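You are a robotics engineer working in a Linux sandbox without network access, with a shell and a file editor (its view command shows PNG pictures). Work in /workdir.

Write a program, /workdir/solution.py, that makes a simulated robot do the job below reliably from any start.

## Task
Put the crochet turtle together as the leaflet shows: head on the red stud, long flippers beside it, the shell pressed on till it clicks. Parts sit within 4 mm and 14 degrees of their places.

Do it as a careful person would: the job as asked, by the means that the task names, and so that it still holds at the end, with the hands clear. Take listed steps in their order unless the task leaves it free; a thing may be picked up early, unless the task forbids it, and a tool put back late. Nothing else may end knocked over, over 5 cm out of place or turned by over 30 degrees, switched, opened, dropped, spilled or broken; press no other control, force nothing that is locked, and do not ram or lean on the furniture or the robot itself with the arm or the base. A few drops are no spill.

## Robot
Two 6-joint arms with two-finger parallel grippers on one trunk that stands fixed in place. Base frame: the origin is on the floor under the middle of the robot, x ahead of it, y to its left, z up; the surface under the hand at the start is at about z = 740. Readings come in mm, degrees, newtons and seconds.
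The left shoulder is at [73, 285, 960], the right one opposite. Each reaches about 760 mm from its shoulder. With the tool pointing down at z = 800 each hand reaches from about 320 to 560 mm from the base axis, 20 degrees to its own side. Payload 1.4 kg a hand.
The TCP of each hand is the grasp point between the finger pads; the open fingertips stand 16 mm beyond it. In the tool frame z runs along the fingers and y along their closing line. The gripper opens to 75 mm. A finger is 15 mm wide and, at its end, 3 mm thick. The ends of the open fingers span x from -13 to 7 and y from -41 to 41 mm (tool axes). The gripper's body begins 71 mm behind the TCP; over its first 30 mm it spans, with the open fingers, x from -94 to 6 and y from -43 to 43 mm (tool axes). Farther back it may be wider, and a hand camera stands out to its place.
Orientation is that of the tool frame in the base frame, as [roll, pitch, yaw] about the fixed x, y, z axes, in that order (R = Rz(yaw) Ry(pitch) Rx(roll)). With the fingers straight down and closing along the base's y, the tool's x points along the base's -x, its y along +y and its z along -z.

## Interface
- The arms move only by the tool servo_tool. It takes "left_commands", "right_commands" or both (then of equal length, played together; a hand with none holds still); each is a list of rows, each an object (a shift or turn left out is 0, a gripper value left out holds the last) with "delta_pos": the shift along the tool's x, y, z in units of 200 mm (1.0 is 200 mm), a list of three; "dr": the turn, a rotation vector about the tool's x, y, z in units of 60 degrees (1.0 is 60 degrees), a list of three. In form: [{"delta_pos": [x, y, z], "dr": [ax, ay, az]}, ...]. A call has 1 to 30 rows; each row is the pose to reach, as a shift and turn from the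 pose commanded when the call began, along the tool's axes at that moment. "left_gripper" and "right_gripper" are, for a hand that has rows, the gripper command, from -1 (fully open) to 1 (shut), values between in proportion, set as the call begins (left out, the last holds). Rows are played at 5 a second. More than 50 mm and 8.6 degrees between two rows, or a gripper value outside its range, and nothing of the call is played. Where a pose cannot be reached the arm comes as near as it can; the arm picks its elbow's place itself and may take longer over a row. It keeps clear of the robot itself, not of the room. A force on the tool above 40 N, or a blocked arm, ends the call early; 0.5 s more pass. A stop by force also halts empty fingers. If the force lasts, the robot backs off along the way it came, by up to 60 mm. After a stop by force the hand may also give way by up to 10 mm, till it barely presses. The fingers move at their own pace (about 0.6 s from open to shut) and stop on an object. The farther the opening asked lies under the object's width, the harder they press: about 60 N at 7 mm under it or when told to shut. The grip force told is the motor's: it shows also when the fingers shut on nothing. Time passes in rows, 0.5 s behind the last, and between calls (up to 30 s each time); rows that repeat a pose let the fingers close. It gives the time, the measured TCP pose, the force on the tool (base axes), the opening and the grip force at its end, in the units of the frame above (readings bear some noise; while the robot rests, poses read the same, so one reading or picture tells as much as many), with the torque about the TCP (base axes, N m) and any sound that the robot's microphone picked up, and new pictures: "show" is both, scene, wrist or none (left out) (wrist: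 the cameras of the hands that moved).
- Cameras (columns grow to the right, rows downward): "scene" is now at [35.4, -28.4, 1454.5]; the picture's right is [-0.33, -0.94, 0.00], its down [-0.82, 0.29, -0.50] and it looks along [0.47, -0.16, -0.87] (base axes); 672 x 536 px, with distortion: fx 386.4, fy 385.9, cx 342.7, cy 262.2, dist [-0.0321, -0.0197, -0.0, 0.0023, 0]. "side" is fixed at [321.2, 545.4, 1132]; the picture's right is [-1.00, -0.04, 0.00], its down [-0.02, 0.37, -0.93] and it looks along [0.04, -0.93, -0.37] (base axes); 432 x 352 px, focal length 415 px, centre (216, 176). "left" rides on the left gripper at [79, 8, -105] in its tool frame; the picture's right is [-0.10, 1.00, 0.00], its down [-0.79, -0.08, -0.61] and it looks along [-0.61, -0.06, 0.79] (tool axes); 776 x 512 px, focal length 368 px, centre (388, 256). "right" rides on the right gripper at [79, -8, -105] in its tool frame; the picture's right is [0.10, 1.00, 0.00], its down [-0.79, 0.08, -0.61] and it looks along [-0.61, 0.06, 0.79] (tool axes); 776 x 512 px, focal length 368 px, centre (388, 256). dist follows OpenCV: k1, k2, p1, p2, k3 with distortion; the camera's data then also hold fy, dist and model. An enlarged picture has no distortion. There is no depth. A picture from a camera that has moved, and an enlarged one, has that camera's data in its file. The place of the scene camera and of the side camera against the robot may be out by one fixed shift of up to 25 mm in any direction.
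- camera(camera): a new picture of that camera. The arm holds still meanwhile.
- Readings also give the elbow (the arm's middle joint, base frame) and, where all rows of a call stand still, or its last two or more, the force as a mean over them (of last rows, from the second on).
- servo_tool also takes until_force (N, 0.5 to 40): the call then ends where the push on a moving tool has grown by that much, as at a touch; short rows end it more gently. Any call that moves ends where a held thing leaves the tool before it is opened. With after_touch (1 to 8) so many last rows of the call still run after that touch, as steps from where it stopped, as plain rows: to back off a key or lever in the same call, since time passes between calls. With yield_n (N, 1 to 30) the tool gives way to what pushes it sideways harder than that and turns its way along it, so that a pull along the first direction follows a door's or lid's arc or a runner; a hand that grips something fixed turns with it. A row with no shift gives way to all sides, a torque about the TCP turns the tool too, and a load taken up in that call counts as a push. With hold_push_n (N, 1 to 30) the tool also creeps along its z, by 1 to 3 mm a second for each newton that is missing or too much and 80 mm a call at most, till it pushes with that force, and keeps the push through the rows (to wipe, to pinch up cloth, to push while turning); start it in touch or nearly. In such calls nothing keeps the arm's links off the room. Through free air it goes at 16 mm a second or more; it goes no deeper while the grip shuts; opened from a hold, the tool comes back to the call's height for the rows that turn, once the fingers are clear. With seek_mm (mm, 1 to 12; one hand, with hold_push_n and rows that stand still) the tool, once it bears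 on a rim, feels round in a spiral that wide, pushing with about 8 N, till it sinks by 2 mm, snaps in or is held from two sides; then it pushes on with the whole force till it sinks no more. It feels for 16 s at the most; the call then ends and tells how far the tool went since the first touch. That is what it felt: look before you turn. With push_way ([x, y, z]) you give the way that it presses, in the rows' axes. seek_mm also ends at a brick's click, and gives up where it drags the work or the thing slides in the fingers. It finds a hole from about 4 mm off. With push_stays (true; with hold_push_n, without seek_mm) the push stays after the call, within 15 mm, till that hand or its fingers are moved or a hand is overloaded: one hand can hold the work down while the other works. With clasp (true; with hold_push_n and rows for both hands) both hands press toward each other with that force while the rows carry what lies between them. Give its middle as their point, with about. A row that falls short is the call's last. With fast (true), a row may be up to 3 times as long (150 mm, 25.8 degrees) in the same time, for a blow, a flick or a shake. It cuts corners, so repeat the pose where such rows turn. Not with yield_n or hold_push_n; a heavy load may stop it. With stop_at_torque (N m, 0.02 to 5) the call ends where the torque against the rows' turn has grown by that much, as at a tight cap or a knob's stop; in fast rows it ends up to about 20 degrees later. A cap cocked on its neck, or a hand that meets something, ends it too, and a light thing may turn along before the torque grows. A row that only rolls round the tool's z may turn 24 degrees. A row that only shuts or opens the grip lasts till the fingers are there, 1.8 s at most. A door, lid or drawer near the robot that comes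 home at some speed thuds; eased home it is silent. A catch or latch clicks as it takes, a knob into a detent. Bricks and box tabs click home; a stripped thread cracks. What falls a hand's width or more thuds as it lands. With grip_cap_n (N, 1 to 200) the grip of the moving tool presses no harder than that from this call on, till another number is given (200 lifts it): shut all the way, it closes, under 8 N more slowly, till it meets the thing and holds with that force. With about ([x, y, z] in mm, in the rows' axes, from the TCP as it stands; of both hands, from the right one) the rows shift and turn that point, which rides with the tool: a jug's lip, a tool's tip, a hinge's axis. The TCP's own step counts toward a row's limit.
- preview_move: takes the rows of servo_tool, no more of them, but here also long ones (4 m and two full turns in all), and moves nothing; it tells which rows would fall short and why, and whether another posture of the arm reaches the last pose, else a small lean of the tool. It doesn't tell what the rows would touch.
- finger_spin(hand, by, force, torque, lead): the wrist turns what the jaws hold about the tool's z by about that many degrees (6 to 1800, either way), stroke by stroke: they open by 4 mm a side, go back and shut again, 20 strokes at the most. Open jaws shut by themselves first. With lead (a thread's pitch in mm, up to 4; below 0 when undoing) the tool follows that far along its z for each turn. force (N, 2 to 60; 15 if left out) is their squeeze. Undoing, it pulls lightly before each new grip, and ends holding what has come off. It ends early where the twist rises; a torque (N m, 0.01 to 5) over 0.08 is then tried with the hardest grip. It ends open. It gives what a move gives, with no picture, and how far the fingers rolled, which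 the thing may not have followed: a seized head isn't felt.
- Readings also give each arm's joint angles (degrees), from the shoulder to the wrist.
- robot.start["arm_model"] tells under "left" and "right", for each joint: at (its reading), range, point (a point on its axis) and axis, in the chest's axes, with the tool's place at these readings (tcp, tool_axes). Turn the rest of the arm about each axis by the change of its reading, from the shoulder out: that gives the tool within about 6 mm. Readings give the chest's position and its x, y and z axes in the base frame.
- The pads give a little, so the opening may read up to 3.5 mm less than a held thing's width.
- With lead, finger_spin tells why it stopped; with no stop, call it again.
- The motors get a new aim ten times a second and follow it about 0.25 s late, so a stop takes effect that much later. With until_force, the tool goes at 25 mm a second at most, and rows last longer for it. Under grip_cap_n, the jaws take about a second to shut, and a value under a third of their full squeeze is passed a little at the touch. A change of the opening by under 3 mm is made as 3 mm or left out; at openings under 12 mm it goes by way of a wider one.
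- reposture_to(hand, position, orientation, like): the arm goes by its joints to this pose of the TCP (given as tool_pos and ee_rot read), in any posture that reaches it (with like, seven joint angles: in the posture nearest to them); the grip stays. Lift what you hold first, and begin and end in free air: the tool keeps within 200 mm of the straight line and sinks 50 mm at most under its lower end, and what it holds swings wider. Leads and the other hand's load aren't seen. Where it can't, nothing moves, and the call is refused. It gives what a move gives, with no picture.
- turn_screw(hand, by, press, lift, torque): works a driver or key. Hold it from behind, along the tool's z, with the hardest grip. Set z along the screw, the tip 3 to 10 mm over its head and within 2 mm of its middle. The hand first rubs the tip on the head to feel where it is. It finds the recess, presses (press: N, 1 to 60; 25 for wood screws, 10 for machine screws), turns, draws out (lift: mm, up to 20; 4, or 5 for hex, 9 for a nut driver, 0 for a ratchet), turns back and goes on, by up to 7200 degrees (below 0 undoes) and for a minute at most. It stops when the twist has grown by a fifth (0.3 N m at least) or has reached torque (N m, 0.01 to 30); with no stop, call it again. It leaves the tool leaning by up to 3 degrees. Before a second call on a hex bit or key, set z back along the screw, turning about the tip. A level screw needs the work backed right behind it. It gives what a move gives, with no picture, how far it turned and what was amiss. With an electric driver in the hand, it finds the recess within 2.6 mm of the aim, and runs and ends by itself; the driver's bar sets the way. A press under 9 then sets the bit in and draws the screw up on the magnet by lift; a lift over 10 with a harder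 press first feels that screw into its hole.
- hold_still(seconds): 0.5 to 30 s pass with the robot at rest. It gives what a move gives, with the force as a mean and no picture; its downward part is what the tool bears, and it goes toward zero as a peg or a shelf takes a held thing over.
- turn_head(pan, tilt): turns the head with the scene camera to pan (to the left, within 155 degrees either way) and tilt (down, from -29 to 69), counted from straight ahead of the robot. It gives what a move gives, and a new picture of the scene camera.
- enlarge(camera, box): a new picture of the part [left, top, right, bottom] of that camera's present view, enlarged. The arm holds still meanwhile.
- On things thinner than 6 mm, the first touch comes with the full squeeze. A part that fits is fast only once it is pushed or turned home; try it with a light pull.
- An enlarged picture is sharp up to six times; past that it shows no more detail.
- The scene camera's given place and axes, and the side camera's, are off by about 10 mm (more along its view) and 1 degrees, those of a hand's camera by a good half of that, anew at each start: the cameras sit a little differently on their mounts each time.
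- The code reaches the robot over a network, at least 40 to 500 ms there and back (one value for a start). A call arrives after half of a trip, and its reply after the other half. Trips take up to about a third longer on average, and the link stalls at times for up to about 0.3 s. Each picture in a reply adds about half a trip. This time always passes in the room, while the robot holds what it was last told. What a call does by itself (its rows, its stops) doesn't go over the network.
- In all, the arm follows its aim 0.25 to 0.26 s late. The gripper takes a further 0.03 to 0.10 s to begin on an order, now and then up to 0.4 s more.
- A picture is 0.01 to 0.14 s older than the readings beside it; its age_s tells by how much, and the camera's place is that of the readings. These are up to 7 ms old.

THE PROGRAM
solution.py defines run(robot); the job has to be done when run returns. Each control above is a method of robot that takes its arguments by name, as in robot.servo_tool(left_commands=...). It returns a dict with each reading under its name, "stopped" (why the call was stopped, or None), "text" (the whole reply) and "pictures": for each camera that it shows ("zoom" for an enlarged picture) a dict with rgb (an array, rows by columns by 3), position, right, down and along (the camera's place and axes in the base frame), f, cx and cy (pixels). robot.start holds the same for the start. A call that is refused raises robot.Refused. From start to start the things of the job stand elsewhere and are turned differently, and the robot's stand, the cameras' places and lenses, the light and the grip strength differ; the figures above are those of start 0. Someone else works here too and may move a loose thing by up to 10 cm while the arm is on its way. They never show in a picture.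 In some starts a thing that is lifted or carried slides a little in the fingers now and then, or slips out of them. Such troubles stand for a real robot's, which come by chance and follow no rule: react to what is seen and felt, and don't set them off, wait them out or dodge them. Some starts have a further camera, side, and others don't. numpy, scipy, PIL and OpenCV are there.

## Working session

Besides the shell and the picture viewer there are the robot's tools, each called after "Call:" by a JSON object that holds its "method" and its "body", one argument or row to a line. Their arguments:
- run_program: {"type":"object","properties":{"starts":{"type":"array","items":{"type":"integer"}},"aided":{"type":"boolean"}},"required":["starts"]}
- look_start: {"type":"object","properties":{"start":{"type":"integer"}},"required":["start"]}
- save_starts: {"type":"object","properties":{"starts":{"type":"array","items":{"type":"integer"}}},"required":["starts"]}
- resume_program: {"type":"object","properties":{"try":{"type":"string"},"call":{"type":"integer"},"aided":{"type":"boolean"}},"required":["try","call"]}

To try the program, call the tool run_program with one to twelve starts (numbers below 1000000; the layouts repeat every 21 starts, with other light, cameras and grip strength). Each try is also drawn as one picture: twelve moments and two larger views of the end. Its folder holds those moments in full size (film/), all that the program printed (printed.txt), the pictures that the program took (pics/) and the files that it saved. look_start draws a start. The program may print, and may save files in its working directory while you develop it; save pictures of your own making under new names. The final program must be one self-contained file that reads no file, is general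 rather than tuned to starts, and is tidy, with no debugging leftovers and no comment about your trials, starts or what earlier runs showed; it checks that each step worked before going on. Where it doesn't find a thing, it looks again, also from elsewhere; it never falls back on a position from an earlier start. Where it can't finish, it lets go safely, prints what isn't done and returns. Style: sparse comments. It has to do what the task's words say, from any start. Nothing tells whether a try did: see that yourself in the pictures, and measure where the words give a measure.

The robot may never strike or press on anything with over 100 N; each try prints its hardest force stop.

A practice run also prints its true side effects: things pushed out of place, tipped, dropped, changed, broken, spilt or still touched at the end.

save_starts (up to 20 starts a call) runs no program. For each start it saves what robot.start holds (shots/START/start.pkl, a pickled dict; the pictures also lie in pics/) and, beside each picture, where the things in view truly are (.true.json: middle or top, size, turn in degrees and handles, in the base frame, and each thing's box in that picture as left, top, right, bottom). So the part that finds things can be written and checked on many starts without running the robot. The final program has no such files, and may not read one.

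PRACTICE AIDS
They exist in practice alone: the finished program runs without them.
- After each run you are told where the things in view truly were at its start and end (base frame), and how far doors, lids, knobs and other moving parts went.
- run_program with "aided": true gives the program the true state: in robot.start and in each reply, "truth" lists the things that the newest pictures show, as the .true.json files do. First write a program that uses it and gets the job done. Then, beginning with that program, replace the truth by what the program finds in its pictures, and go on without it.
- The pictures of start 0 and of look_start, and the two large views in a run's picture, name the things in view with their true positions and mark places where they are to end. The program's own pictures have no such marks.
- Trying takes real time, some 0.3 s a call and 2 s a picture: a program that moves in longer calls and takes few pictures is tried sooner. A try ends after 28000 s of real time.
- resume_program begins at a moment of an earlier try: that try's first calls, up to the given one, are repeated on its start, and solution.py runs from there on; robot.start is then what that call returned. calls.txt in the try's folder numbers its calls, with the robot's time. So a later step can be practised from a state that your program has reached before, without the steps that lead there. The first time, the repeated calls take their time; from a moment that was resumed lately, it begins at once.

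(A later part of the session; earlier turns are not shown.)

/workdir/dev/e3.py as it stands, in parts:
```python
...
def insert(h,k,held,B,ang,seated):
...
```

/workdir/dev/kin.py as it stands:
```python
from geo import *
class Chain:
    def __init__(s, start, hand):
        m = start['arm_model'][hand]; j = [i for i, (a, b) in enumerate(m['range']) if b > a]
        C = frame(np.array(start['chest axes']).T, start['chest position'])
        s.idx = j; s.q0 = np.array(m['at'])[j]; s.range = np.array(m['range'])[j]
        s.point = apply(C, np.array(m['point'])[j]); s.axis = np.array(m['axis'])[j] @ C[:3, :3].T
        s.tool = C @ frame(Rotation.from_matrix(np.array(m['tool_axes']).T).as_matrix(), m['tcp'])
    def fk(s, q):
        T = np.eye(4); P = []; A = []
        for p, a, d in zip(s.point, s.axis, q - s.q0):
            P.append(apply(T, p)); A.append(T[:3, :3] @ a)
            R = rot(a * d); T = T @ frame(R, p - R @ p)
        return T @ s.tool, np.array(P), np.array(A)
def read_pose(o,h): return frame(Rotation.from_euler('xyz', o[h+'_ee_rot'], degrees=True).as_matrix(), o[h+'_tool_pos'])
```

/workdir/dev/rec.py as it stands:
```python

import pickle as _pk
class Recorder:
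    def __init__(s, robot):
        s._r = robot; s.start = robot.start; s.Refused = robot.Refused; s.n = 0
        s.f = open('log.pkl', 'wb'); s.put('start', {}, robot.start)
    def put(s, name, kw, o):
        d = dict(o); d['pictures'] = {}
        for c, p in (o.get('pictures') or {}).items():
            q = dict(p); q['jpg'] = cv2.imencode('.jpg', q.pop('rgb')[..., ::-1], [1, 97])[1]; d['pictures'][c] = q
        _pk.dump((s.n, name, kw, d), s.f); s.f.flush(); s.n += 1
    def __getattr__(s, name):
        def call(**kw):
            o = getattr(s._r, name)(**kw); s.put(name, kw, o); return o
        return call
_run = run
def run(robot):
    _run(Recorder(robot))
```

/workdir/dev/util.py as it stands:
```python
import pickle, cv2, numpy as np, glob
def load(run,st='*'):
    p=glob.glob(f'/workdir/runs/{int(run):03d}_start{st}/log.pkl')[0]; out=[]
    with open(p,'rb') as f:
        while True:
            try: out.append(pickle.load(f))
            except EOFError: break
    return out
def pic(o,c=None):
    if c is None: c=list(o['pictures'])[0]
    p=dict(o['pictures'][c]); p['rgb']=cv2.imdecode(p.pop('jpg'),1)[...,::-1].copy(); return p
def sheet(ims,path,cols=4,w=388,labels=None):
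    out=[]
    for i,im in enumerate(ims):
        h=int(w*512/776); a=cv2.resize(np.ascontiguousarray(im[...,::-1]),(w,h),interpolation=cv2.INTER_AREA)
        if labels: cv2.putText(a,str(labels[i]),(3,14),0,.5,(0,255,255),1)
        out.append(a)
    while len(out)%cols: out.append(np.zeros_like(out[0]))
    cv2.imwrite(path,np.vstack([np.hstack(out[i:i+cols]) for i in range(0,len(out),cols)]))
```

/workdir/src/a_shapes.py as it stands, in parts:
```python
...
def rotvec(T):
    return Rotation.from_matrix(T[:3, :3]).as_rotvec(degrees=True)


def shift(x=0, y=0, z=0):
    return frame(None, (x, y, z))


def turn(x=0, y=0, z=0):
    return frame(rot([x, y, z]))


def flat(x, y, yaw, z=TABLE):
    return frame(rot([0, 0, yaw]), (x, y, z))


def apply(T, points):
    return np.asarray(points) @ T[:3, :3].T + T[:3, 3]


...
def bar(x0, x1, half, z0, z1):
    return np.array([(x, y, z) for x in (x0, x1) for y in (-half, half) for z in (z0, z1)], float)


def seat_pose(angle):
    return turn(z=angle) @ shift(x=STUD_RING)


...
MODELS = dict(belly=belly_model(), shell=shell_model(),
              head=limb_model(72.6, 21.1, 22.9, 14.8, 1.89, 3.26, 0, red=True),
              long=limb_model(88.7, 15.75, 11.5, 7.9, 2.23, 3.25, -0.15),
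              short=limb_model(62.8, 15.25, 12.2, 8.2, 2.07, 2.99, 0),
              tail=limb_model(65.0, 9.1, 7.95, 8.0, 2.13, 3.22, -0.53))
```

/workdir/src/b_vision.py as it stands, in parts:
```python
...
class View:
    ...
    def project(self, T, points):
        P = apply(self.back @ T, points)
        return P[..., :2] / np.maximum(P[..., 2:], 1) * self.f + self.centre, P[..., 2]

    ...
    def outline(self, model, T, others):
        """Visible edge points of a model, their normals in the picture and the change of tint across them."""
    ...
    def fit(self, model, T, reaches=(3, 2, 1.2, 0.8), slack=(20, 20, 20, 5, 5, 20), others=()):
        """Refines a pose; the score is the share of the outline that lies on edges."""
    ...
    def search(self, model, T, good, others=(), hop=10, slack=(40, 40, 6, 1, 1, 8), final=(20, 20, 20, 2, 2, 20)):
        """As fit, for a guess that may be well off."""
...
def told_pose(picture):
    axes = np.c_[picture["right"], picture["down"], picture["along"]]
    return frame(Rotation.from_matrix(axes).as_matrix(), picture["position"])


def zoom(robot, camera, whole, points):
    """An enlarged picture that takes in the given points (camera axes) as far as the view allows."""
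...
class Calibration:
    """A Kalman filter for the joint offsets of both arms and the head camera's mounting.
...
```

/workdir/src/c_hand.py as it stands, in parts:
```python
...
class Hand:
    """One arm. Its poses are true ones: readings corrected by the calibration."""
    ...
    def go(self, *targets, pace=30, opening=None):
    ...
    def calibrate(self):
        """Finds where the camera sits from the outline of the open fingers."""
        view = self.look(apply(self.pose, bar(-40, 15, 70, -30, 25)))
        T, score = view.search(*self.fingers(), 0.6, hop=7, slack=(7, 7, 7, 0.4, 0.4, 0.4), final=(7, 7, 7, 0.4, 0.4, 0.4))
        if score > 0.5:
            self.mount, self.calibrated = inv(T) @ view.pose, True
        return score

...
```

View /workdir/runs/005_start12/film.png

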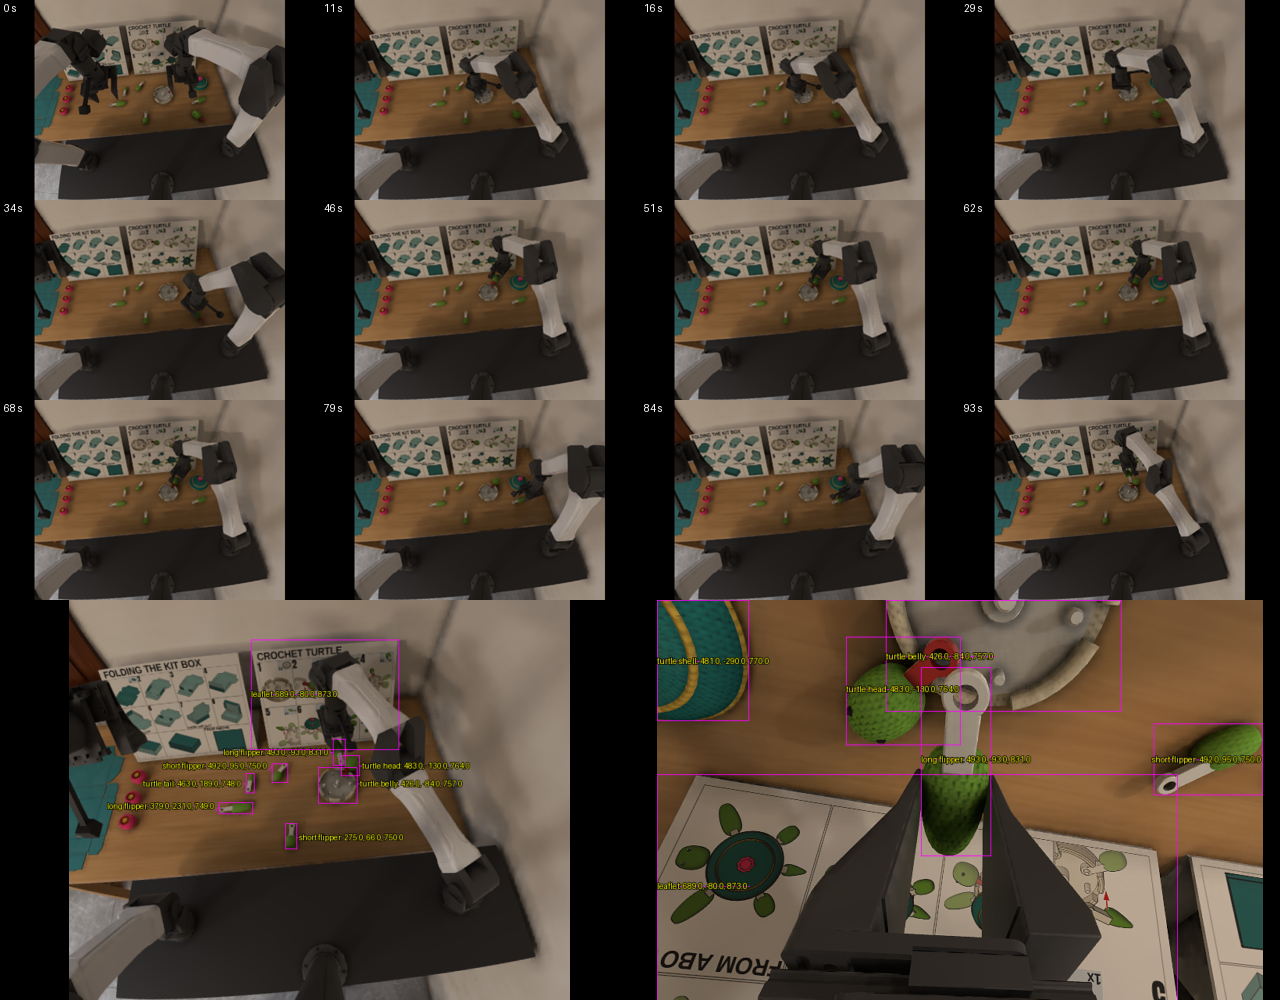

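```bash
cd /workdir; export OMP_NUM_THREADS=1 OPENBLAS_NUM_THREADS=1; cat > /tmp/a.py <<'E'
import sys; sys.path.insert(0,'dev')
from util import *
np.set_printoptions(suppress=True,linewidth=200,precision=1)
L=load(5); ims=[];lab=[]
for n,name,kw,o in L:
    if name=='servo_tool' and n>=35:
        r=kw.get('right_commands'); 
        print(n,len(r),np.array(r[-1]['delta_pos'])*200,'pos',o['right_tool_pos'],'F',o['right_ft_force'],'q',o['right_joint angles'],o['stopped'])
    if name=='enlarge' and 35<n<67: ims.append(pic(o)['rgb']); lab.append(n)
sheet(ims,'v/s.png',3,520,lab)
print(L[60][3]['text'])
E
python3 /tmp/a.py
```

```text
35 19 [-236.9  -75.    -7.1] pos [494.2, -136.6, 804.3] F [-0.6, 0.8, 0.4] q [16.9, 54.4, 0.0, 64.8, 58.6, 92.1, 56.6] None
37 4 [ 1.7 -1.9 21. ] pos [494.6, -137.8, 783.2] F [-0.1, 1.1, -0.1] q [16.7, 55.5, 0.0, 67.7, 54.0, 92.2, 56.4] None
38 3 [ 0.9 -1.4  4.2] pos [493.1, -138.6, 778.7] F [2.0, 0.3, 0.1] q [16.7, 55.6, 0.0, 68.6, 53.1, 92.1, 56.4] None
40 2 [ 1.1 -0.5 -0.1] pos [492.9, -138.2, 778.6] F [2.3, 0.6, 0.1] q [16.7, 55.5, 0.0, 68.8, 52.9, 92.1, 56.4] None
41 2 [ 0.7 -0.6 -0.2] pos [492.7, -137.9, 778.7] F [3.1, 0.7, 1.6] q [16.8, 55.1, 0.0, 69.5, 52.3, 92.1, 56.4] None
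42 2 [ 0.5 -0.7 -0.3] pos [492.7, -137.3, 779.4] F [10.3, 2.4, 0.3] q [16.8, 54.6, 0.0, 70.3, 51.6, 92.2, 56.4] None
43 3 [ 0.2 -0.7  0.5] pos [488.7, -139.7, 778.3] F [-3.4, -1.5, 1.1] q [16.8, 55.3, 0.0, 69.3, 53.5, 92.3, 56.3] None
44 2 [-1.1  2.7 -0.1] pos [489.9, -139.2, 778.5] F [-2.2, -1.3, 0.7] q [16.8, 55.9, 0.0, 68.1, 54.3, 92.3, 56.3] None
45 2 [-0.6  1.9 -0.2] pos [491.8, -138.1, 778.3] F [1.1, 0.7, 0.7] q [16.8, 56.0, 0.0, 67.9, 53.9, 92.2, 56.0] None
47 2 [ 1.1  0.8 -0.8] pos [491.9, -137.7, 778.1] F [-0.1, -0.3, 0.3] q [16.9, 56.0, 0.0, 67.9, 53.9, 92.2, 56.0] None
48 2 [ 0.9  0.6 -0.9] pos [492.4, -136.9, 778.8] F [5.8, 1.5, -0.6] q [17.0, 56.0, 0.0, 67.8, 53.9, 92.2, 56.1] None
49 2 [ 0.8 -0.2 -0.4] pos [491.7, -135.7, 778.6] F [1.2, -0.1, 0.2] q [17.1, 56.0, 0.0, 67.8, 53.9, 92.2, 56.1] None
50 2 [-0.2 -0.5 -0.5] pos [491.7, -135.7, 778.5] F [0.9, -0.2, -0.2] q [17.1, 56.0, 0.0, 67.8, 53.9, 92.2, 56.1] None
51 2 [-0.2 -0.5 -0.6] pos [490.0, -136.8, 777.1] F [1.7, 0.7, -0.9] q [17.1, 56.0, 0.0, 68.2, 53.9, 92.2, 56.1] None
52 2 [-0.8  1.1 -1.5] pos [490.5, -136.4, 778.1] F [-0.6, 0.0, 0.0] q [17.0, 56.0, 0.0, 68.0, 54.0, 92.2, 56.1] None
53 2 [-0.6  0.6 -0.8] pos [492.4, -136.1, 780.1] F [-1.7, -0.4, -0.2] q [17.0, 56.0, 0.0, 67.5, 54.2, 92.2, 56.1] None
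54 2 [ 0.5 -0.6  0.7] pos [492.3, -135.7, 780.1] F [-1.9, 0.0, -0.2] q [17.1, 56.0, 0.0, 67.5, 54.2, 92.2, 56.1] None
56 6 [ 1.2 -1.   9.8] pos [492.9, -135.5, 778.3] F [1.1, 0.4, 2.1] q [17.1, 55.9, 0.0, 68.1, 53.3, 92.2, 56.1] None
58 8 [ 1.8 -1.7 13. ] pos [492.7, -135.6, 776.0] F [0.7, 0.0, 5.0] q [16.8, 55.7, 0.0, 69.0, 52.2, 91.4, 56.1] None
60 4 [ 1.2 -1.1  9.6] pos [492.8, -135.5, 774.8] F [0.7, -2.9, 7.0] q [16.9, 55.5, 0.0, 69.7, 51.4, 91.6, 56.0] None
61 4 [ 1.3 -1.2  8.7] pos [493.0, -135.0, 770.6] F [-1.9, -3.3, 9.3] q [17.1, 56.2, 0.0, 69.3, 51.3, 92.1, 55.9] None
62 3 [0. 0. 0.] pos [491.6, -135.0, 756.4] F [0.1, 0.4, 0.4] q [17.5, 57.5, 0.0, 70.2, 49.3, 92.9, 55.9] stopped in row 2 (right hand): the force on the tool passed its limit at 40 N (the readings are from after the stop); the commanded pose is now the measured one
64 6 [ -2.9   0.1 -45.2] pos [489.8, -136.5, 796.4] F [6.5, 2.9, -1.8] q [17.3, 53.8, 0.0, 67.6, 56.1, 92.9, 55.9] None
66 15 [  13.3 -188.7  -20.5] pos [363.1, -273.3, 818.3] F [0.7, 0.4, 0.6] q [-1.7, 19.3, 0.0, 120.6, 38.7, 92.0, 70.5] None
68 3 [ 7.8 -7.1 36. ] pos [352.6, -269.8, 781.2] F [0.8, 0.0, 1.6] q [-1.5, 23.2, 0.0, 126.1, 29.3, 91.3, 70.6] None
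70 4 [ 2.3 -0.4 22.5] pos [354.0, -269.3, 760.0] F [-1.3, 0.3, 1.4] q [-1.4, 27.1, 0.0, 126.8, 24.7, 91.3, 70.7] None
71 2 [ 1.4 -0.8  2.6] pos [352.7, -268.0, 757.2] F [0.4, -0.4, 0.3] q [-1.2, 27.4, 0.0, 127.2, 24.0, 91.3, 70.8] None
72 6 [0. 0. 0.] pos [351.7, -267.4, 756.0] F [-0.8, -0.1, 0.8] q [-1.2, 27.7, 0.0, 127.2, 24.0, 91.0, 70.6] None
73 5 [ -1.    0.  -29.6] pos [348.1, -268.1, 782.4] F [0.6, 0.0, -1.4] q [-1.3, 22.8, 0.0, 126.4, 30.1, 91.0, 70.5] None
75 22 [148.7 211.6  -7.1] pos [500.8, -85.0, 861.0] F [1.2, -0.1, -1.5] q [25.0, 71.2, 0.0, 19.1, 85.8, 92.0, 18.9] None
77 6 [-7.   2.9 27.1] pos [498.7, -87.4, 839.9] F [-3.5, -1.3, 0.2] q [25.1, 73.8, 0.0, 19.0, 85.3, 92.2, 17.4] None
time: 69.3
left_tool_pos: [330.1, 300.6, 1130.3]
left_ee_rot: [179.8, 49.8, -179.9]
left_ft_force: [0.6, -0.1, 0.2]
left_torque: [0.0, 0.04, 0.03]
left_opening: 75.0
left_finger_force: 0.0
left_joint angles: [0.0, -27.9, 0.0, 101.8, 56.3, 90.2, 0.1]
left_elbow: [-44.0, 300.0, 1193.0]
right_tool_pos: [492.8, -135.5, 774.8]
right_ee_rot: [178.1, 3.2, 140.8]
right_ft_force: [0.7, -2.9, 7.0]
right_torque: [0.18, 0.31, 0.04]
right_opening: 41.0
right_finger_force: 53.2
right_joint angles: [16.9, 55.5, 0.0, 69.7, 51.4, 91.6, 56.0]
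right_elbow: [287.0, -231.1, 1109.0]
right joints allow a turn about the tool's z of: [60.0, -180.0]
chest position: [-0.1, -0.0, 960.1]
chest axes: [[1.0, 0.0, 0.0001], [0.0, 1.0, 0.0], [-0.0001, 0.0, 1.0]]
head pan, tilt: [-6.8, 61.8]
```

View /workdir/v/s.png

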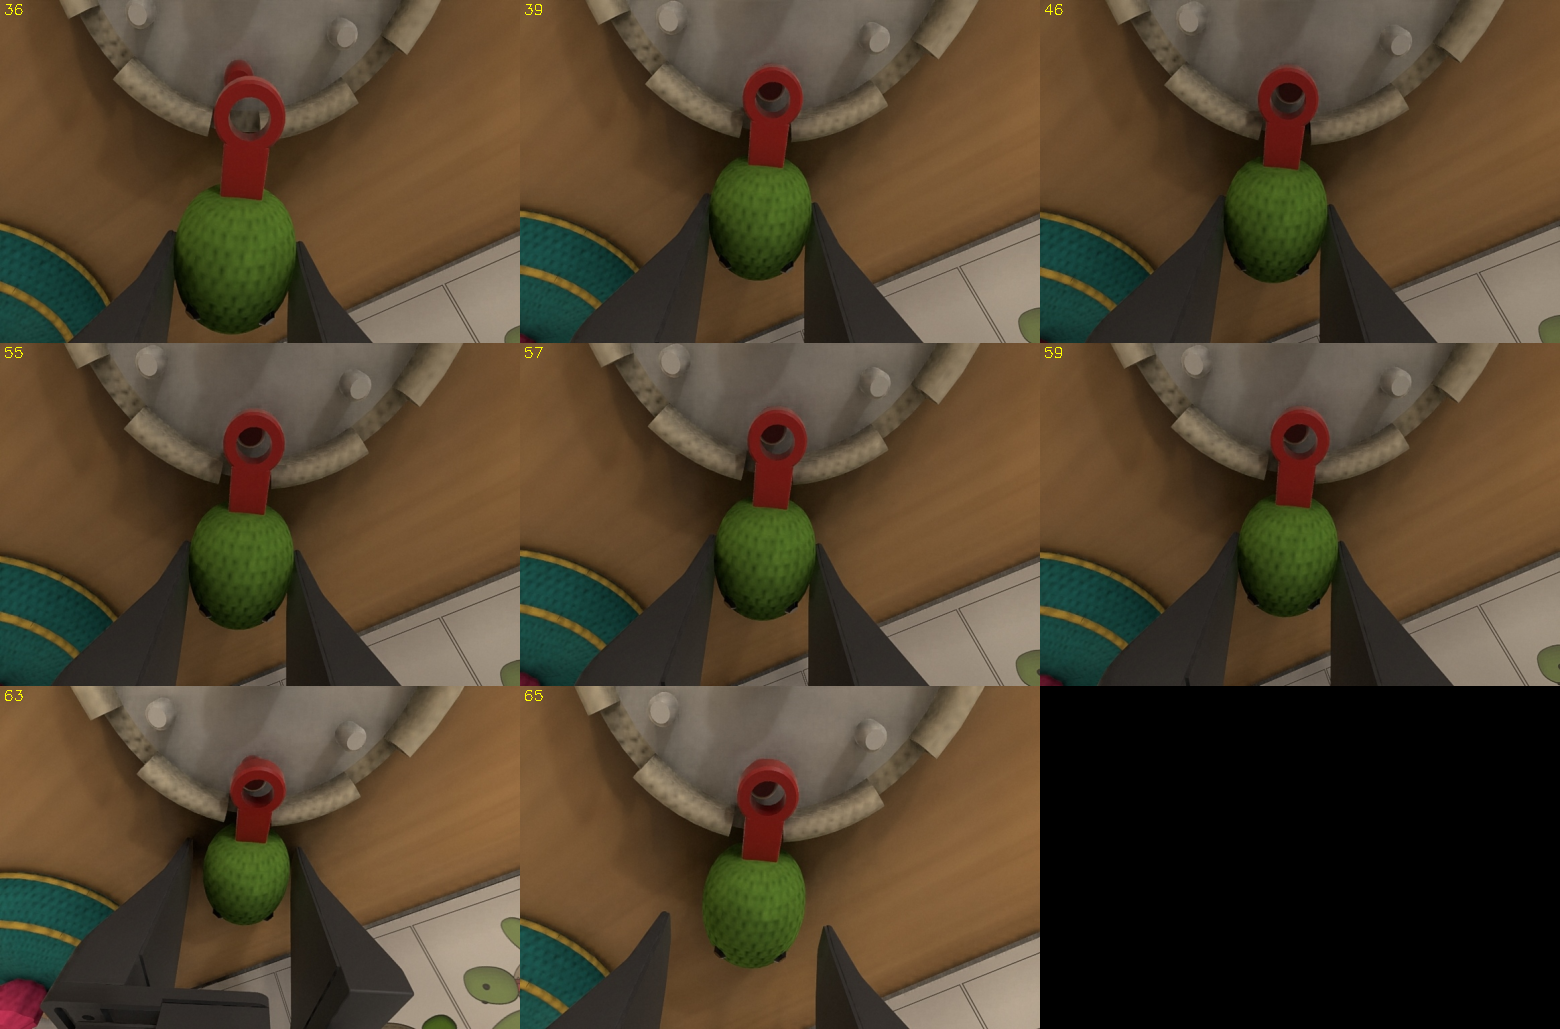

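```bash
cd /workdir; export OMP_NUM_THREADS=1 OPENBLAS_NUM_THREADS=1; cat > dev/lib.py <<'E'
import sys; sys.path.insert(0,'/workdir/dev')
from util import *
import glob as _g
for _f in sorted(_g.glob('/workdir/src/[a-y]_*.py')): exec(compile(open(_f).read(),_f,'exec'))
np.set_printoptions(suppress=True,linewidth=200,precision=1)
def six(T): return np.r_[T[:3,3],rotvec(T)]
def tpose(t):
    k={'turtle belly':'belly','turtle head':'head','turtle tail':'tail','long flipper':'long','short flipper':'short','turtle shell':'shell'}.get(t['name'])
    if not k: return None
    d=dict(head=31.7,long=40.3,short=27.3,tail=28.4).get(k,0)
    return k,flat(*t['centre'][:2],t['yaw'])@shift(-d)
def draw(v,rgb,things,k=2):
    im=cv2.resize(np.ascontiguousarray(rgb[...,::-1]),None,fx=k,fy=k,interpolation=cv2.INTER_CUBIC)
    for i,(m,T) in enumerate(things):
        p,n,c=v.outline(m,T,[t for j,t in enumerate(things) if j!=i])
        for q in v.project(T,p)[0]: cv2.circle(im,tuple(int(x) for x in (q+.5)*k*4),4,[(255,255,0),(255,0,255),(0,255,255)][i%3],-1,cv2.LINE_AA,2)
    return im
E
cat > /tmp/a.py <<'E'
exec(open('dev/lib.py').read())
L=load(5); out=[]
for n in (57,65):
    o=L[n][3]; p=pic(o); v=View(p,told_pose(p)); print([(t['name'],t['centre'],t['yaw'],t['tilt'],t.get('size')) for t in o['truth'] if tpose(t)])
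    B=dict(x for x in map(tpose,o['truth']) if x)['belly']
    B,s=v.search(MODELS['belly'],B,.7,final=(20,20,20,5,5,20)); print(s,six(B))
    best=None
    for z in (8,12,16):
      for ty in (0,10,20):
        H,s=v.fit(MODELS['head'],B@seat_pose(0)@shift(z=z)@turn(y=ty),(5,3,2,1.2,.8),(20,20,20,20,20,20),others=[(MODELS['belly'],B)])
        print(round(s,2),six(inv(B@seat_pose(0))@H@shift(z=10.9)))
        if best is None or s>best[0]: best=s,H
    H=best[1]
    B,s=v.fit(MODELS['belly'],B,others=[(MODELS['head'],H)]); print(s,six(inv(B@seat_pose(0))@H@shift(z=10.9)))
    out.append(draw(v,p['rgb'],[(MODELS['belly'],B),(MODELS['head'],H)])[:900,300:1200])
cv2.imwrite('v/s.png',np.hstack(out))
for n in (29,30,31,32): print(n,L[n][3]['right_tool_pos'])
E
python3 /tmp/a.py
```

```text
[('turtle belly', [426.0, -84.0, 757.0], -40.0, 0, [120.0, 120.0, 35.0]), ('turtle head', [482.0, -130.0, 771.0], -40.0, 3, [83.0, 42.0, 37.0]), ('turtle tail', [463.0, 189.0, 748.0], -8.0, 0, [74.0, 21.0, 17.0]), ('long flipper', [379.0, 231.0, 749.0], -83.0, 0, [98.0, 32.0, 19.0]), ('short flipper', [492.0, 95.0, 750.0], 142.0, 0, [72.0, 30.0, 20.0]), ('long flipper', [351.0, -262.0, 749.0], -73.0, 0, [98.0, 32.0, 19.0]), ('short flipper', [275.0, 66.0, 750.0], 172.0, 0, [72.0, 30.0, 20.0]), ('turtle shell', [481.0, -290.0, 770.0], 106.0, 0, [122.0, 119.0, 60.0])]
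0.6505464326681483 [422.4 -83.7 740.8  -0.8  -2.1 -39.3]
0.59 [-0.6  0.7 27.8 -5.8  4.5  0.8]
0.52 [-0.5  1.  27.6  0.4  4.2  0.9]
0.46 [ 0.7  1.6 24.  -0.3  4.2  0.1]
0.57 [-0.4  1.6 27.4  1.6  4.1  0.3]
0.52 [-0.6  1.  27.8  0.9  4.2  0.9]
0.56 [-0.6  1.2 28.1 -2.1  4.9  0.6]
0.51 [ 0.   1.8 25.6  2.7  2.6  0.3]
0.55 [-0.8  0.8 28.2 -4.5  4.6  0.8]
0.45 [-1.   0.7 36.4  0.4 12.9  1. ]
0.7359104186778179 [-0.6  0.8 27.8 -5.9  4.5  0.8]
[('turtle belly', [426.0, -84.0, 757.0], -40.0, 0, [120.0, 120.0, 35.0]), ('turtle head', [483.0, -130.0, 764.0], -40.0, 9, [83.0, 42.0, 37.0]), ('turtle tail', [463.0, 189.0, 748.0], -8.0, 0, [74.0, 21.0, 17.0]), ('long flipper', [379.0, 231.0, 749.0], -83.0, 0, [98.0, 32.0, 19.0]), ('short flipper', [492.0, 95.0, 750.0], 142.0, 0, [72.0, 30.0, 20.0]), ('long flipper', [351.0, -262.0, 749.0], -73.0, 0, [98.0, 32.0, 19.0]), ('short flipper', [275.0, 66.0, 750.0], 172.0, 0, [72.0, 30.0, 20.0]), ('turtle shell', [481.0, -290.0, 770.0], 106.0, 0, [122.0, 119.0, 60.0])]
0.6663318122199149 [423.5 -84.4 741.9  -0.8  -2.1 -39.2]
0.54 [ 1.   1.8 22.   0.4  9.5  0.7]
0.57 [ 1.   1.8 21.9 -0.1  9.5  0.7]
0.56 [-0.1  0.8 26.  -7.6 13.2  1.7]
0.54 [ 1.   1.8 22.   0.1  9.5  0.7]
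0.55 [ 1.1  1.8 21.8 -0.2  9.4  0.7]
0.56 [ 1.   1.8 22.   0.3  9.5  0.7]
0.57 [ 1.   1.8 21.9 -0.1  9.5  0.7]
0.55 [ 1.   1.8 22.   0.4  9.5  0.7]
0.47 [ 1.6  1.7 25.8  1.  13.9  0.7]
0.7557404554790301 [ 1.   1.8 21.9 -0.1  9.5  0.7]
29 [261.8, -224.0, 770.0]
30 [262.9, -223.9, 766.5]
31 [262.7, -223.9, 765.9]
32 [262.4, -224.4, 765.6]
```

View /workdir/v/s.png

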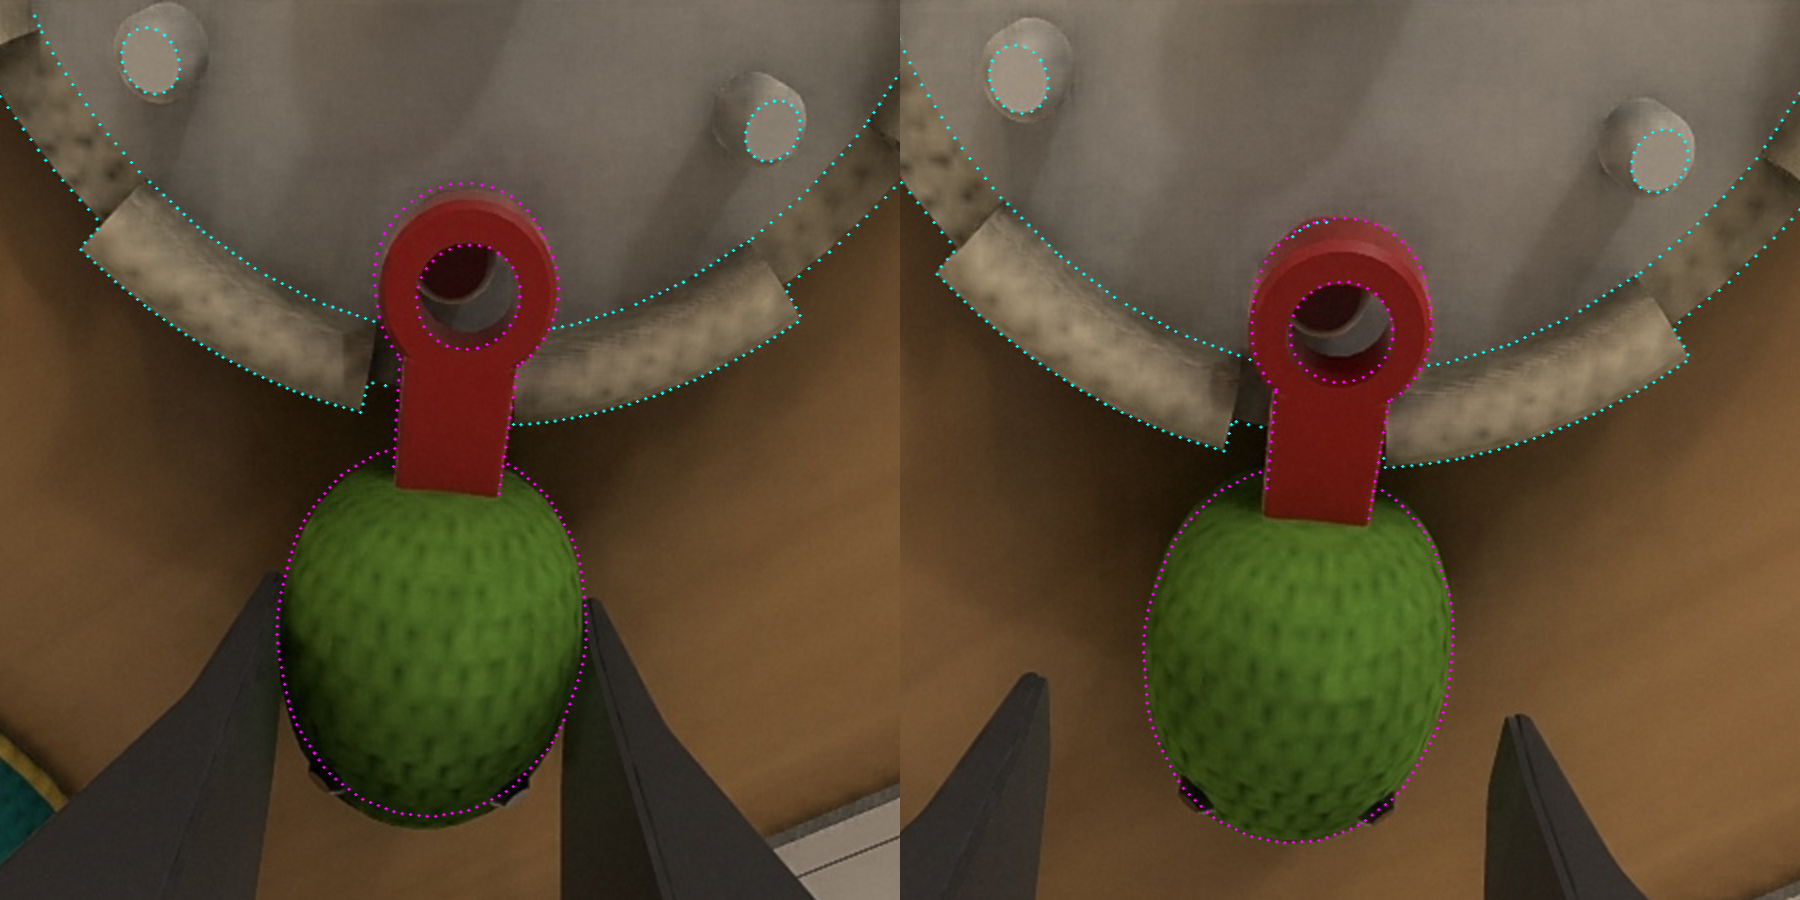

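```bash
cd /workdir; export OMP_NUM_THREADS=1 OPENBLAS_NUM_THREADS=1; cat dev/hyst.py; cat dev/e2.py | tail -40
```

```text
import sys; sys.path.insert(0,'/workdir/dev')
from util import *
from kin import *
np.set_printoptions(suppress=True,linewidth=170,precision=2)
def ik(ch,T,q):
    for _ in range(8):
        F,P,A=ch.fk(q); J=np.c_[np.radians(np.cross(A,F[:3,3]-P)),A].T
        q=q+np.linalg.solve(J,np.r_[T[:3,3]-F[:3,3],rotvec(T@inv(F))])
    return q
for st in(5,16):
    L=load(4,st); ch=Chain(L[0][3],'right'); aim=read_pose(L[0][3],'right'); print('start',st)
    for n,name,kw,o in L[1:]:
        if 'right_commands' in kw:
            r=kw['right_commands'][-1]; aim=aim@frame(rot(np.array(r['dr'])*60),np.array(r['delta_pos'])*200)
        elif name!='hold_still': continue
        T=read_pose(o,'right'); q=np.array(o['right_joint angles'])[ch.idx]; qa=ik(ch,aim,q); qm=ik(ch,T,q)
        if n<71 and (st==5 or n>52): print(n,aim[:3,3].round(0),'err',(T-aim)[:3,3],'qa',qa,'lag',qa-qm)
def run(robot):
    A={h:Arm(robot,h) for h in('left','right')}
    T={t['name']:t for t in robot.start['truth']}
    B=np.array(T['turtle belly']['centre'],float); B[2]=750
    def u(a): return np.array([np.cos(np.radians(a)),np.sin(np.radians(a)),0])
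    def goto(a,p,R,**kw):
        m=getattr(a,'aim',(a.p,a.R)); a.p,a.R=m; a.aim=(np.array(p,float),R); return a.go(p,R,**kw)
    park=lambda h: goto(A[h],[330,300 if h=='left' else -300,1130],down(0,-50))
    park('left'); park('right')
    robot.turn_head(pan=-12,tilt=60)
    for h,y0 in(('right',30),('left',-40)):
        a=A[h]
        goto(a,[330,150 if h=='left' else -150,930],down(y0))
        for yaw,d,z in[(y0,-40,830),(y0-80,0,840),(y0-40,-70,830),(y0+40,-10,840),(y0+80,0,840),(y0,-40,830)]:
            goto(a,[*(B+d*u(yaw))[:2],z],down(yaw)); a.zoom(B,85)
        for g in(75,45,30,18,0):
            goto(a,*a.aim,grip=g,show='wrist')
        if h=='right':
            for ax in range(3):
                p0=a.aim[0].copy()
                for s in[3,5,4,3,2,1,0,-1,-2,-1,0,1,2,3,4]:
                    goto(a,p0+np.eye(3)[ax]*s,a.aim[1])
                robot.hold_still(seconds=3)
        goto(a,[330,150 if h=='left' else -150,930],down(y0),grip=75)
        park(h)
```

```bash
cd /workdir; export OMP_NUM_THREADS=1 OPENBLAS_NUM_THREADS=1; python3 dev/hyst.py | cut -c1-170 | head -90
```

```text
start 5
2 [ 330. -300. 1130.] err [ 1.3 -0.6 -2.2] qa [  0.05 -28.17 102.14  56.04  90.04   0.03] lag [ 0.24 -0.1  -0.46  0.46  0.21  0.09]
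4 [ 330. -150.  930.] err [ 0.4 -1.8  0.7] qa [29.2  18.54 94.38 67.08 90.   -0.81] lag [ 0.23  0.14 -0.03 -0.11 -0.2  -0.07]
5 [412. -70. 830.] err [-0.36 -2.9   1.9 ] qa [32.86 49.34 68.62 62.05 90.    2.85] lag [ 0.25  0.26 -0.08 -0.48 -0.09  0.25]
7 [447. -50. 840.] err [-1.1  0.9 -3.5] qa [27.53 49.65 65.72 64.63 90.   77.52] lag [-0.19 -0.46  0.02  0.14 -0.07  0.21]
9 [378. -38. 830.] err [ 0.54 -0.76 -1.8 ] qa [35.17 43.86 78.43 57.71 90.   45.17] lag [ 0.16 -0.35  0.14 -0.08  0.   -0.44]
11 [444. -59. 840.] err [ 0.62 -0.    0.9 ] qa [ 35.29  55.58  54.79  69.63  90.   -34.71] lag [ 0.09  0.27 -0.24  0.28  0.09 -0.11]
13 [447. -50. 840.] err [ 1.1 -1.1 -3. ] qa [ 38.09  50.82  63.59  65.59  90.   -71.91] lag [ 0.2  -0.74  0.64 -0.31  0.03  0.  ]
15 [412. -70. 830.] err [ 0.14  0.6  -2.4 ] qa [32.86 49.34 68.62 62.05 90.    2.85] lag [-0.04 -0.5   0.3  -0.    0.11  0.26]
17 [412. -70. 830.] err [ 0.14  0.6  -2.4 ] qa [32.86 49.34 68.62 62.05 90.    2.85] lag [-0.03 -0.49  0.3  -0.    0.11  0.17]
18 [412. -70. 830.] err [-0.26  0.1  -0.8 ] qa [32.86 49.34 68.62 62.05 90.    2.85] lag [-0.05 -0.47  0.59 -0.52  0.02  0.25]
19 [412. -70. 830.] err [-0.46 -0.   -0.4 ] qa [32.86 49.34 68.62 62.05 90.    2.85] lag [-0.03 -0.27  0.34 -0.37  0.01  0.07]
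20 [412. -70. 830.] err [0.84 0.8  1.  ] qa [32.86 49.34 68.62 62.05 90.    2.85] lag [-0.   -0.23  0.65 -0.41  0.1   0.1 ]
21 [412. -70. 830.] err [0.44 0.9  0.1 ] qa [32.86 49.34 68.62 62.05 90.    2.85] lag [-0.04 -0.21  0.41 -0.19  0.1   0.06]
22 [415. -70. 830.] err [-0.86  1.3   1.7 ] qa [32.66 49.99 67.42 62.59 90.    2.65] lag [-0.17  0.35 -0.2   0.06  0.09 -0.07]
23 [417. -70. 830.] err [0.04 1.1  1.6 ] qa [32.52 50.44 66.61 62.95 90.    2.52] lag [-0.09  0.28 -0.09  0.11  0.09  0.01]
24 [416. -70. 830.] err [0.54 0.8  1.2 ] qa [32.59 50.21 67.02 62.77 90.    2.59] lag [-0.02  0.08  0.18 -0.05  0.09  0.08]
25 [415. -70. 830.] err [1.24 1.5  1.  ] qa [32.66 49.99 67.42 62.59 90.    2.65] lag [-0.05 -0.19  0.62 -0.22  0.09  0.05]
26 [414. -70. 830.] err [ 0.24  0.8  -0.3 ] qa [32.72 49.77 67.82 62.41 90.    2.72] lag [-0.05 -0.3   0.45 -0.25  0.1   0.15]
27 [413. -70. 830.] err [-0.76 -0.6  -2.6 ] qa [32.79 49.56 68.22 62.23 90.    2.79] lag [-0.   -0.38  0.   -0.03  0.02  0.2 ]
28 [412. -70. 830.] err [-0.36 -0.7  -2.5 ] qa [32.86 49.34 68.62 62.05 90.    2.85] lag [ 0.04 -0.56  0.33 -0.28  0.02  0.24]
29 [411. -70. 830.] err [-0.86 -1.3  -2.7 ] qa [32.92 49.12 69.01 61.87 90.    2.92] lag [ 0.07 -0.38 -0.04 -0.08  0.02  0.27]
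30 [410. -70. 830.] err [ 0.14 -1.3  -2.7 ] qa [32.99 48.91 69.4  61.7  90.    2.99] lag [ 0.13 -0.59  0.35 -0.26  0.02  0.33]
31 [411. -70. 830.] err [-0.86 -1.3  -2.7 ] qa [32.92 49.12 69.01 61.87 90.    2.92] lag [ 0.07 -0.38 -0.04 -0.08  0.02  0.27]
32 [412. -70. 830.] err [-1.46 -1.5  -2.4 ] qa [32.86 49.34 68.62 62.05 90.    2.85] lag [ 0.06 -0.2  -0.29 -0.01  0.02  0.16]
33 [413. -70. 830.] err [-1.06 -0.5  -0.9 ] qa [32.79 49.56 68.22 62.23 90.    2.79] lag [-0.02  0.01 -0.27  0.06  0.01  0.08]
34 [414. -70. 830.] err [0.14 1.2  1.7 ] qa [32.72 49.77 67.82 62.41 90.    2.72] lag [-0.09  0.14  0.18 -0.11  0.09  0.01]
35 [415. -70. 830.] err [0.34 0.8  1.6 ] qa [32.66 49.99 67.42 62.59 90.    2.65] lag [-0.04  0.15  0.14 -0.09  0.09  0.06]
36 [416. -70. 830.] err [0.14 1.3  1.1 ] qa [32.59 50.21 67.02 62.77 90.    2.59] lag [-0.09  0.2  -0.06  0.16  0.09 -0.09]
37 [416. -70. 830.] err [0.24 1.3  1.1 ] qa [32.59 50.21 67.02 62.77 90.    2.59] lag [-0.09  0.18 -0.02  0.14  0.09 -0.09]
38 [416. -67. 830.] err [1.14 1.1  2.1 ] qa [32.9  50.64 66.23 63.13 90.    2.9 ] lag [-0.03  0.18  0.23 -0.    0.08  0.17]
39 [416. -65. 830.] err [ 1.34 -0.6   1.6 ] qa [33.1  50.94 65.7  63.37 90.    3.1 ] lag [ 0.17  0.24 -0.01  0.08  0.09  0.27]
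40 [416. -66. 830.] err [ 1.64 -0.1   1.5 ] qa [33.   50.79 65.97 63.25 90.    3.  ] lag [ 0.14  0.09  0.23 -0.02  0.09  0.24]
41 [416. -67. 830.] err [1.34 0.4  1.1 ] qa [32.9  50.64 66.23 63.13 90.    2.9 ] lag [ 0.07 -0.05  0.39 -0.13  0.09  0.17]
42 [416. -68. 830.] err [-0.46 -0.3  -0.9 ] qa [32.8  50.5  66.5  63.01 90.    2.79] lag [ 0.   -0.14  0.02 -0.07  0.01  0.  ]
43 [416. -69. 830.] err [-0.46  0.7  -0.9 ] qa [32.69 50.36 66.76 62.89 90.    2.69] lag [-0.1  -0.29  0.28 -0.19  0.01 -0.1 ]
44 [416. -70. 830.] err [-1.16  0.3  -2.  ] qa [32.59 50.21 67.02 62.77 90.    2.59] lag [-0.1  -0.37  0.14 -0.17  0.02 -0.1 ]
45 [416. -71. 830.] err [-1.16  1.2  -2.  ] qa [32.49 50.07 67.28 62.65 90.    2.48] lag [-0.19 -0.5   0.38 -0.27  0.02 -0.19]
46 [416. -72. 830.] err [-1.26  0.9  -2.7 ] qa [32.38 49.93 67.53 62.54 90.    2.38] lag [-0.18 -0.6   0.37 -0.27  0.02 -0.08]
47 [416. -71. 830.] err [-1.26 -0.1  -2.7 ] qa [32.49 50.07 67.28 62.65 90.    2.48] lag [-0.07 -0.46  0.11 -0.15  0.02  0.03]
48 [416. -70. 830.] err [-1.06 -0.7  -2.4 ] qa [32.59 50.21 67.02 62.77 90.    2.59] lag [-0.   -0.28 -0.12  0.    0.02  0.1 ]
49 [416. -69. 830.] err [-1.16 -0.6  -1.9 ] qa [32.69 50.36 66.76 62.89 90.    2.69] lag [-0.03 -0.13 -0.27  0.09  0.01  0.17]
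50 [416. -68. 830.] err [ 0.04 -0.4  -0.4 ] qa [32.8  50.5  66.5  63.01 90.    2.79] lag [ 0.06  0.03 -0.14  0.12  0.1   0.26]
51 [416. -67. 830.] err [ 0.24 -0.8   0.  ] qa [32.9  50.64 66.23 63.13 90.    2.9 ] lag [ 0.11  0.06 -0.12  0.06  0.1   0.31]
52 [416. -66. 830.] err [ 1.14 -0.5   1.  ] qa [33.   50.79 65.97 63.25 90.    3.  ] lag [0.14 0.11 0.06 0.03 0.09 0.34]
53 [416. -66. 830.] err [ 1.24 -0.4   1.  ] qa [33.   50.79 65.97 63.25 90.    3.  ] lag [0.14 0.08 0.13 0.   0.09 0.34]
54 [416. -66. 833.] err [ 1.04 -0.4   0.  ] qa [33.   50.61 65.6  63.79 90.    3.  ] lag [ 0.12 -0.06  0.12  0.04  0.1   0.32]
55 [416. -66. 835.] err [ 0.74 -0.8  -1.2 ] qa [33.   50.49 65.35 64.16 90.    3.  ] lag [ 0.15 -0.24  0.13  0.01  0.1   0.35]
56 [416. -66. 834.] err [ 0.74 -0.8  -0.3 ] qa [33.   50.55 65.48 63.98 90.    3.  ] lag [ 0.15 -0.18  0.25 -0.16  0.1   0.35]
57 [416. -66. 833.] err [ 0.74 -0.7   0.4 ] qa [33.   50.61 65.6  63.79 90.    3.  ] lag [ 0.14 -0.04  0.16 -0.12  0.1   0.34]
58 [416. -66. 832.] err [ 0.84 -0.6   1.3 ] qa [33.   50.67 65.73 63.61 90.    3.  ] lag [ 0.13 -0.02  0.34 -0.32  0.1   0.33]
59 [416. -66. 831.] err [ 0.84 -0.3   2.3 ] qa [33.   50.73 65.85 63.43 90.    3.  ] lag [ 0.1   0.11  0.35 -0.36  0.1   0.3 ]
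60 [416. -66. 830.] err [1.34 0.1  3.1 ] qa [33.   50.79 65.97 63.25 90.    3.  ] lag [ 0.09  0.11  0.56 -0.46  0.09  0.29]
61 [416. -66. 829.] err [ 1.64 -0.2   3.2 ] qa [33.   50.85 66.09 63.07 90.    3.  ] lag [ 0.14  0.21  0.41 -0.32  0.09  0.34]
62 [416. -66. 828.] err [ 0.84 -0.4   2.5 ] qa [33.   50.91 66.21 62.88 90.    3.  ] lag [ 0.11  0.26  0.14 -0.2   0.09  0.31]
63 [416. -66. 829.] err [ 0.94 -0.5   1.5 ] qa [33.   50.85 66.09 63.07 90.    3.  ] lag [ 0.14  0.19  0.03 -0.02  0.09  0.24]
64 [416. -66. 830.] err [ 0.94 -0.6   0.5 ] qa [33.   50.79 65.97 63.25 90.    3.  ] lag [ 0.15  0.14 -0.11  0.17  0.09  0.25]
65 [416. -66. 831.] err [ 0.84 -0.6  -0.4 ] qa [33.   50.73 65.85 63.43 90.    3.  ] lag [ 0.14 -0.   -0.07  0.18  0.1   0.24]
66 [416. -66. 832.] err [ 0.54 -0.8  -1.3 ] qa [33.   50.67 65.73 63.61 90.    3.  ] lag [ 0.14  0.04 -0.35  0.42  0.1   0.24]
67 [416. -66. 833.] err [-0.06 -0.8  -0.8 ] qa [33.   50.61 65.6  63.79 90.    3.  ] lag [ 0.11 -0.03 -0.15  0.08  0.1   0.21]
68 [416. -66. 834.] err [-0.16 -0.9  -1.3 ] qa [33.   50.55 65.48 63.98 90.    3.  ] lag [ 0.11 -0.14 -0.08  0.03  0.11  0.21]
69 [416. -66. 834.] err [ 0.04 -0.7  -1.1 ] qa [33.   50.55 65.48 63.98 90.    3.  ] lag [ 0.1  -0.08 -0.12  0.11  0.1   0.2 ]
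70 [ 330. -150.  930.] err [-0.8 -0.1 -3.4] qa [29.2  18.54 94.38 67.08 90.   -0.81] lag [-0.05  0.32 -1.16  1.14  0.   -0.05]
start 16
53 [300. -63. 830.] err [ 0.74 -0.5   0.6 ] qa [ 42.91  31.07 100.04  48.89  90.    12.9 ] lag [ 0.13  0.11 -0.   -0.01 -0.02  0.03]
54 [300. -63. 833.] err [-0.36 -1.5  -2.  ] qa [42.91 30.78 99.75 49.48 90.   12.9 ] lag [ 0.12 -0.14 -0.33  0.25 -0.05  0.02]
55 [300. -63. 835.] err [ 0.04 -1.1  -2.6 ] qa [42.91 30.58 99.55 49.87 90.   12.9 ] lag [ 0.11 -0.39 -0.09  0.17 -0.03  0.11]
56 [300. -63. 834.] err [ 0.04 -0.9  -1.6 ] qa [42.91 30.68 99.65 49.67 90.   12.9 ] lag [ 0.1  -0.32  0.04 -0.04 -0.03  0.  ]
57 [300. -63. 833.] err [ 0.24 -0.9  -0.7 ] qa [42.91 30.78 99.75 49.48 90.   12.9 ] lag [ 0.11 -0.17  0.06 -0.1  -0.05  0.01]
58 [300. -63. 832.] err [ 0.24 -0.9   0.3 ] qa [42.91 30.87 99.85 49.28 90.   12.9 ] lag [ 0.11 -0.07  0.16 -0.3  -0.05  0.01]
59 [300. -63. 831.] err [ 0.54 -0.4   1.2 ] qa [42.91 30.97 99.95 49.09 90.   12.9 ] lag [ 0.08 -0.01  0.3  -0.41 -0.08 -0.02]
60 [300. -63. 830.] err [ 0.44 -0.5   1.8 ] qa [ 42.91  31.07 100.04  48.89  90.    12.9 ] lag [ 0.08  0.08  0.31 -0.51 -0.08 -0.02]
61 [300. -63. 829.] err [0.74 0.2  2.  ] qa [ 42.91  31.17 100.14  48.7   90.    12.9 ] lag [ 0.06  0.16  0.28 -0.34 -0.02 -0.04]
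62 [300. -63. 828.] err [0.84 0.3  1.9 ] qa [ 42.91  31.27 100.23  48.5   90.    12.9 ] lag [ 0.05  0.12  0.31 -0.33 -0.02 -0.05]
63 [300. -63. 829.] err [0.74 0.3  0.9 ] qa [ 42.91  31.17 100.14  48.7   90.    12.9 ] lag [ 0.04  0.04  0.19 -0.13 -0.02 -0.06]
64 [300. -63. 830.] err [ 0.64  0.3  -0.1 ] qa [ 42.91  31.07 100.04  48.89  90.    12.9 ] lag [ 0.03 -0.05  0.07  0.07 -0.02 -0.07]
65 [300. -63. 831.] err [ 0.44  0.2  -1.  ] qa [42.91 30.97 99.95 49.09 90.   12.9 ] lag [ 0.03 -0.19  0.04  0.14  0.   -0.07]
66 [300. -63. 832.] err [ 0.44 -0.5  -1.8 ] qa [42.91 30.87 99.85 49.28 90.   12.9 ] lag [ 0.09 -0.36  0.09  0.06 -0.05 -0.01]
67 [300. -63. 833.] err [-0.26 -1.   -1.9 ] qa [42.91 30.78 99.75 49.48 90.   12.9 ] lag [ 0.08 -0.29 -0.07  0.05 -0.03 -0.02]
68 [300. -63. 834.] err [ 0.14 -0.3  -1.8 ] qa [42.91 30.68 99.65 49.67 90.   12.9 ] lag [ 0.05 -0.43  0.18 -0.06 -0.03 -0.05]
69 [300. -63. 834.] err [ 0.14 -0.1  -1.7 ] qa [42.91 30.68 99.65 49.67 90.   12.9 ] lag [ 0.02 -0.45  0.23 -0.09 -0.03 -0.08]
70 [ 330. -150.  930.] err [ 0.3  1.5 -2. ] qa [29.15 18.52 94.39 67.1  90.   -0.86] lag [-0.26 -0.66  0.36 -0.09 -0.2  -0.46]
```

```bash
cd /workdir; cat > dev/e4.py <<'E'

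DOWN=turn(y=180)
def run(robot):
    C=Calibration(); L,R=Hand(robot,'left',C),Hand(robot,'right',C)
    print(L.calibrate(),R.calibrate())
    L.go(shift(330,300,1130)@turn(y=-50)@DOWN,pace=45)
    R.go(shift(330,-300,1130)@turn(y=-50)@DOWN,pace=45)
    whole=robot.turn_head(pan=-10,tilt=60)['pictures']['scene']
    for y in (-370,150):
        zoom(robot,'scene',whole,apply(inv(told_pose(whole))@shift(y=y),bar(200,680,270,740,740)))
    if abs(robot.start['time'])<1e9:
      for yaw,z in ((0,760),(0,820),(0,880),(90,760),(-90,760),(110,820)):
        rows=[flat(330,-200,yaw,z)@DOWN]+[flat(x,-200,yaw,z)@DOWN for x in range(290,120,-10)]
        o=robot.preview_move(right_commands=[dict(delta_pos=((inv(R.aim)@T)[:3,3]/200).tolist(),dr=(rotvec(inv(R.aim)@T)/60).tolist()) for T in rows])
        print(yaw,z,{k:v for k,v in o.items() if k not in('truth','pictures')})
E
cat src/a_shapes.py src/b_vision.py src/c_hand.py dev/e4.py dev/rec.py > solution.py
```

```text
(no output)
```

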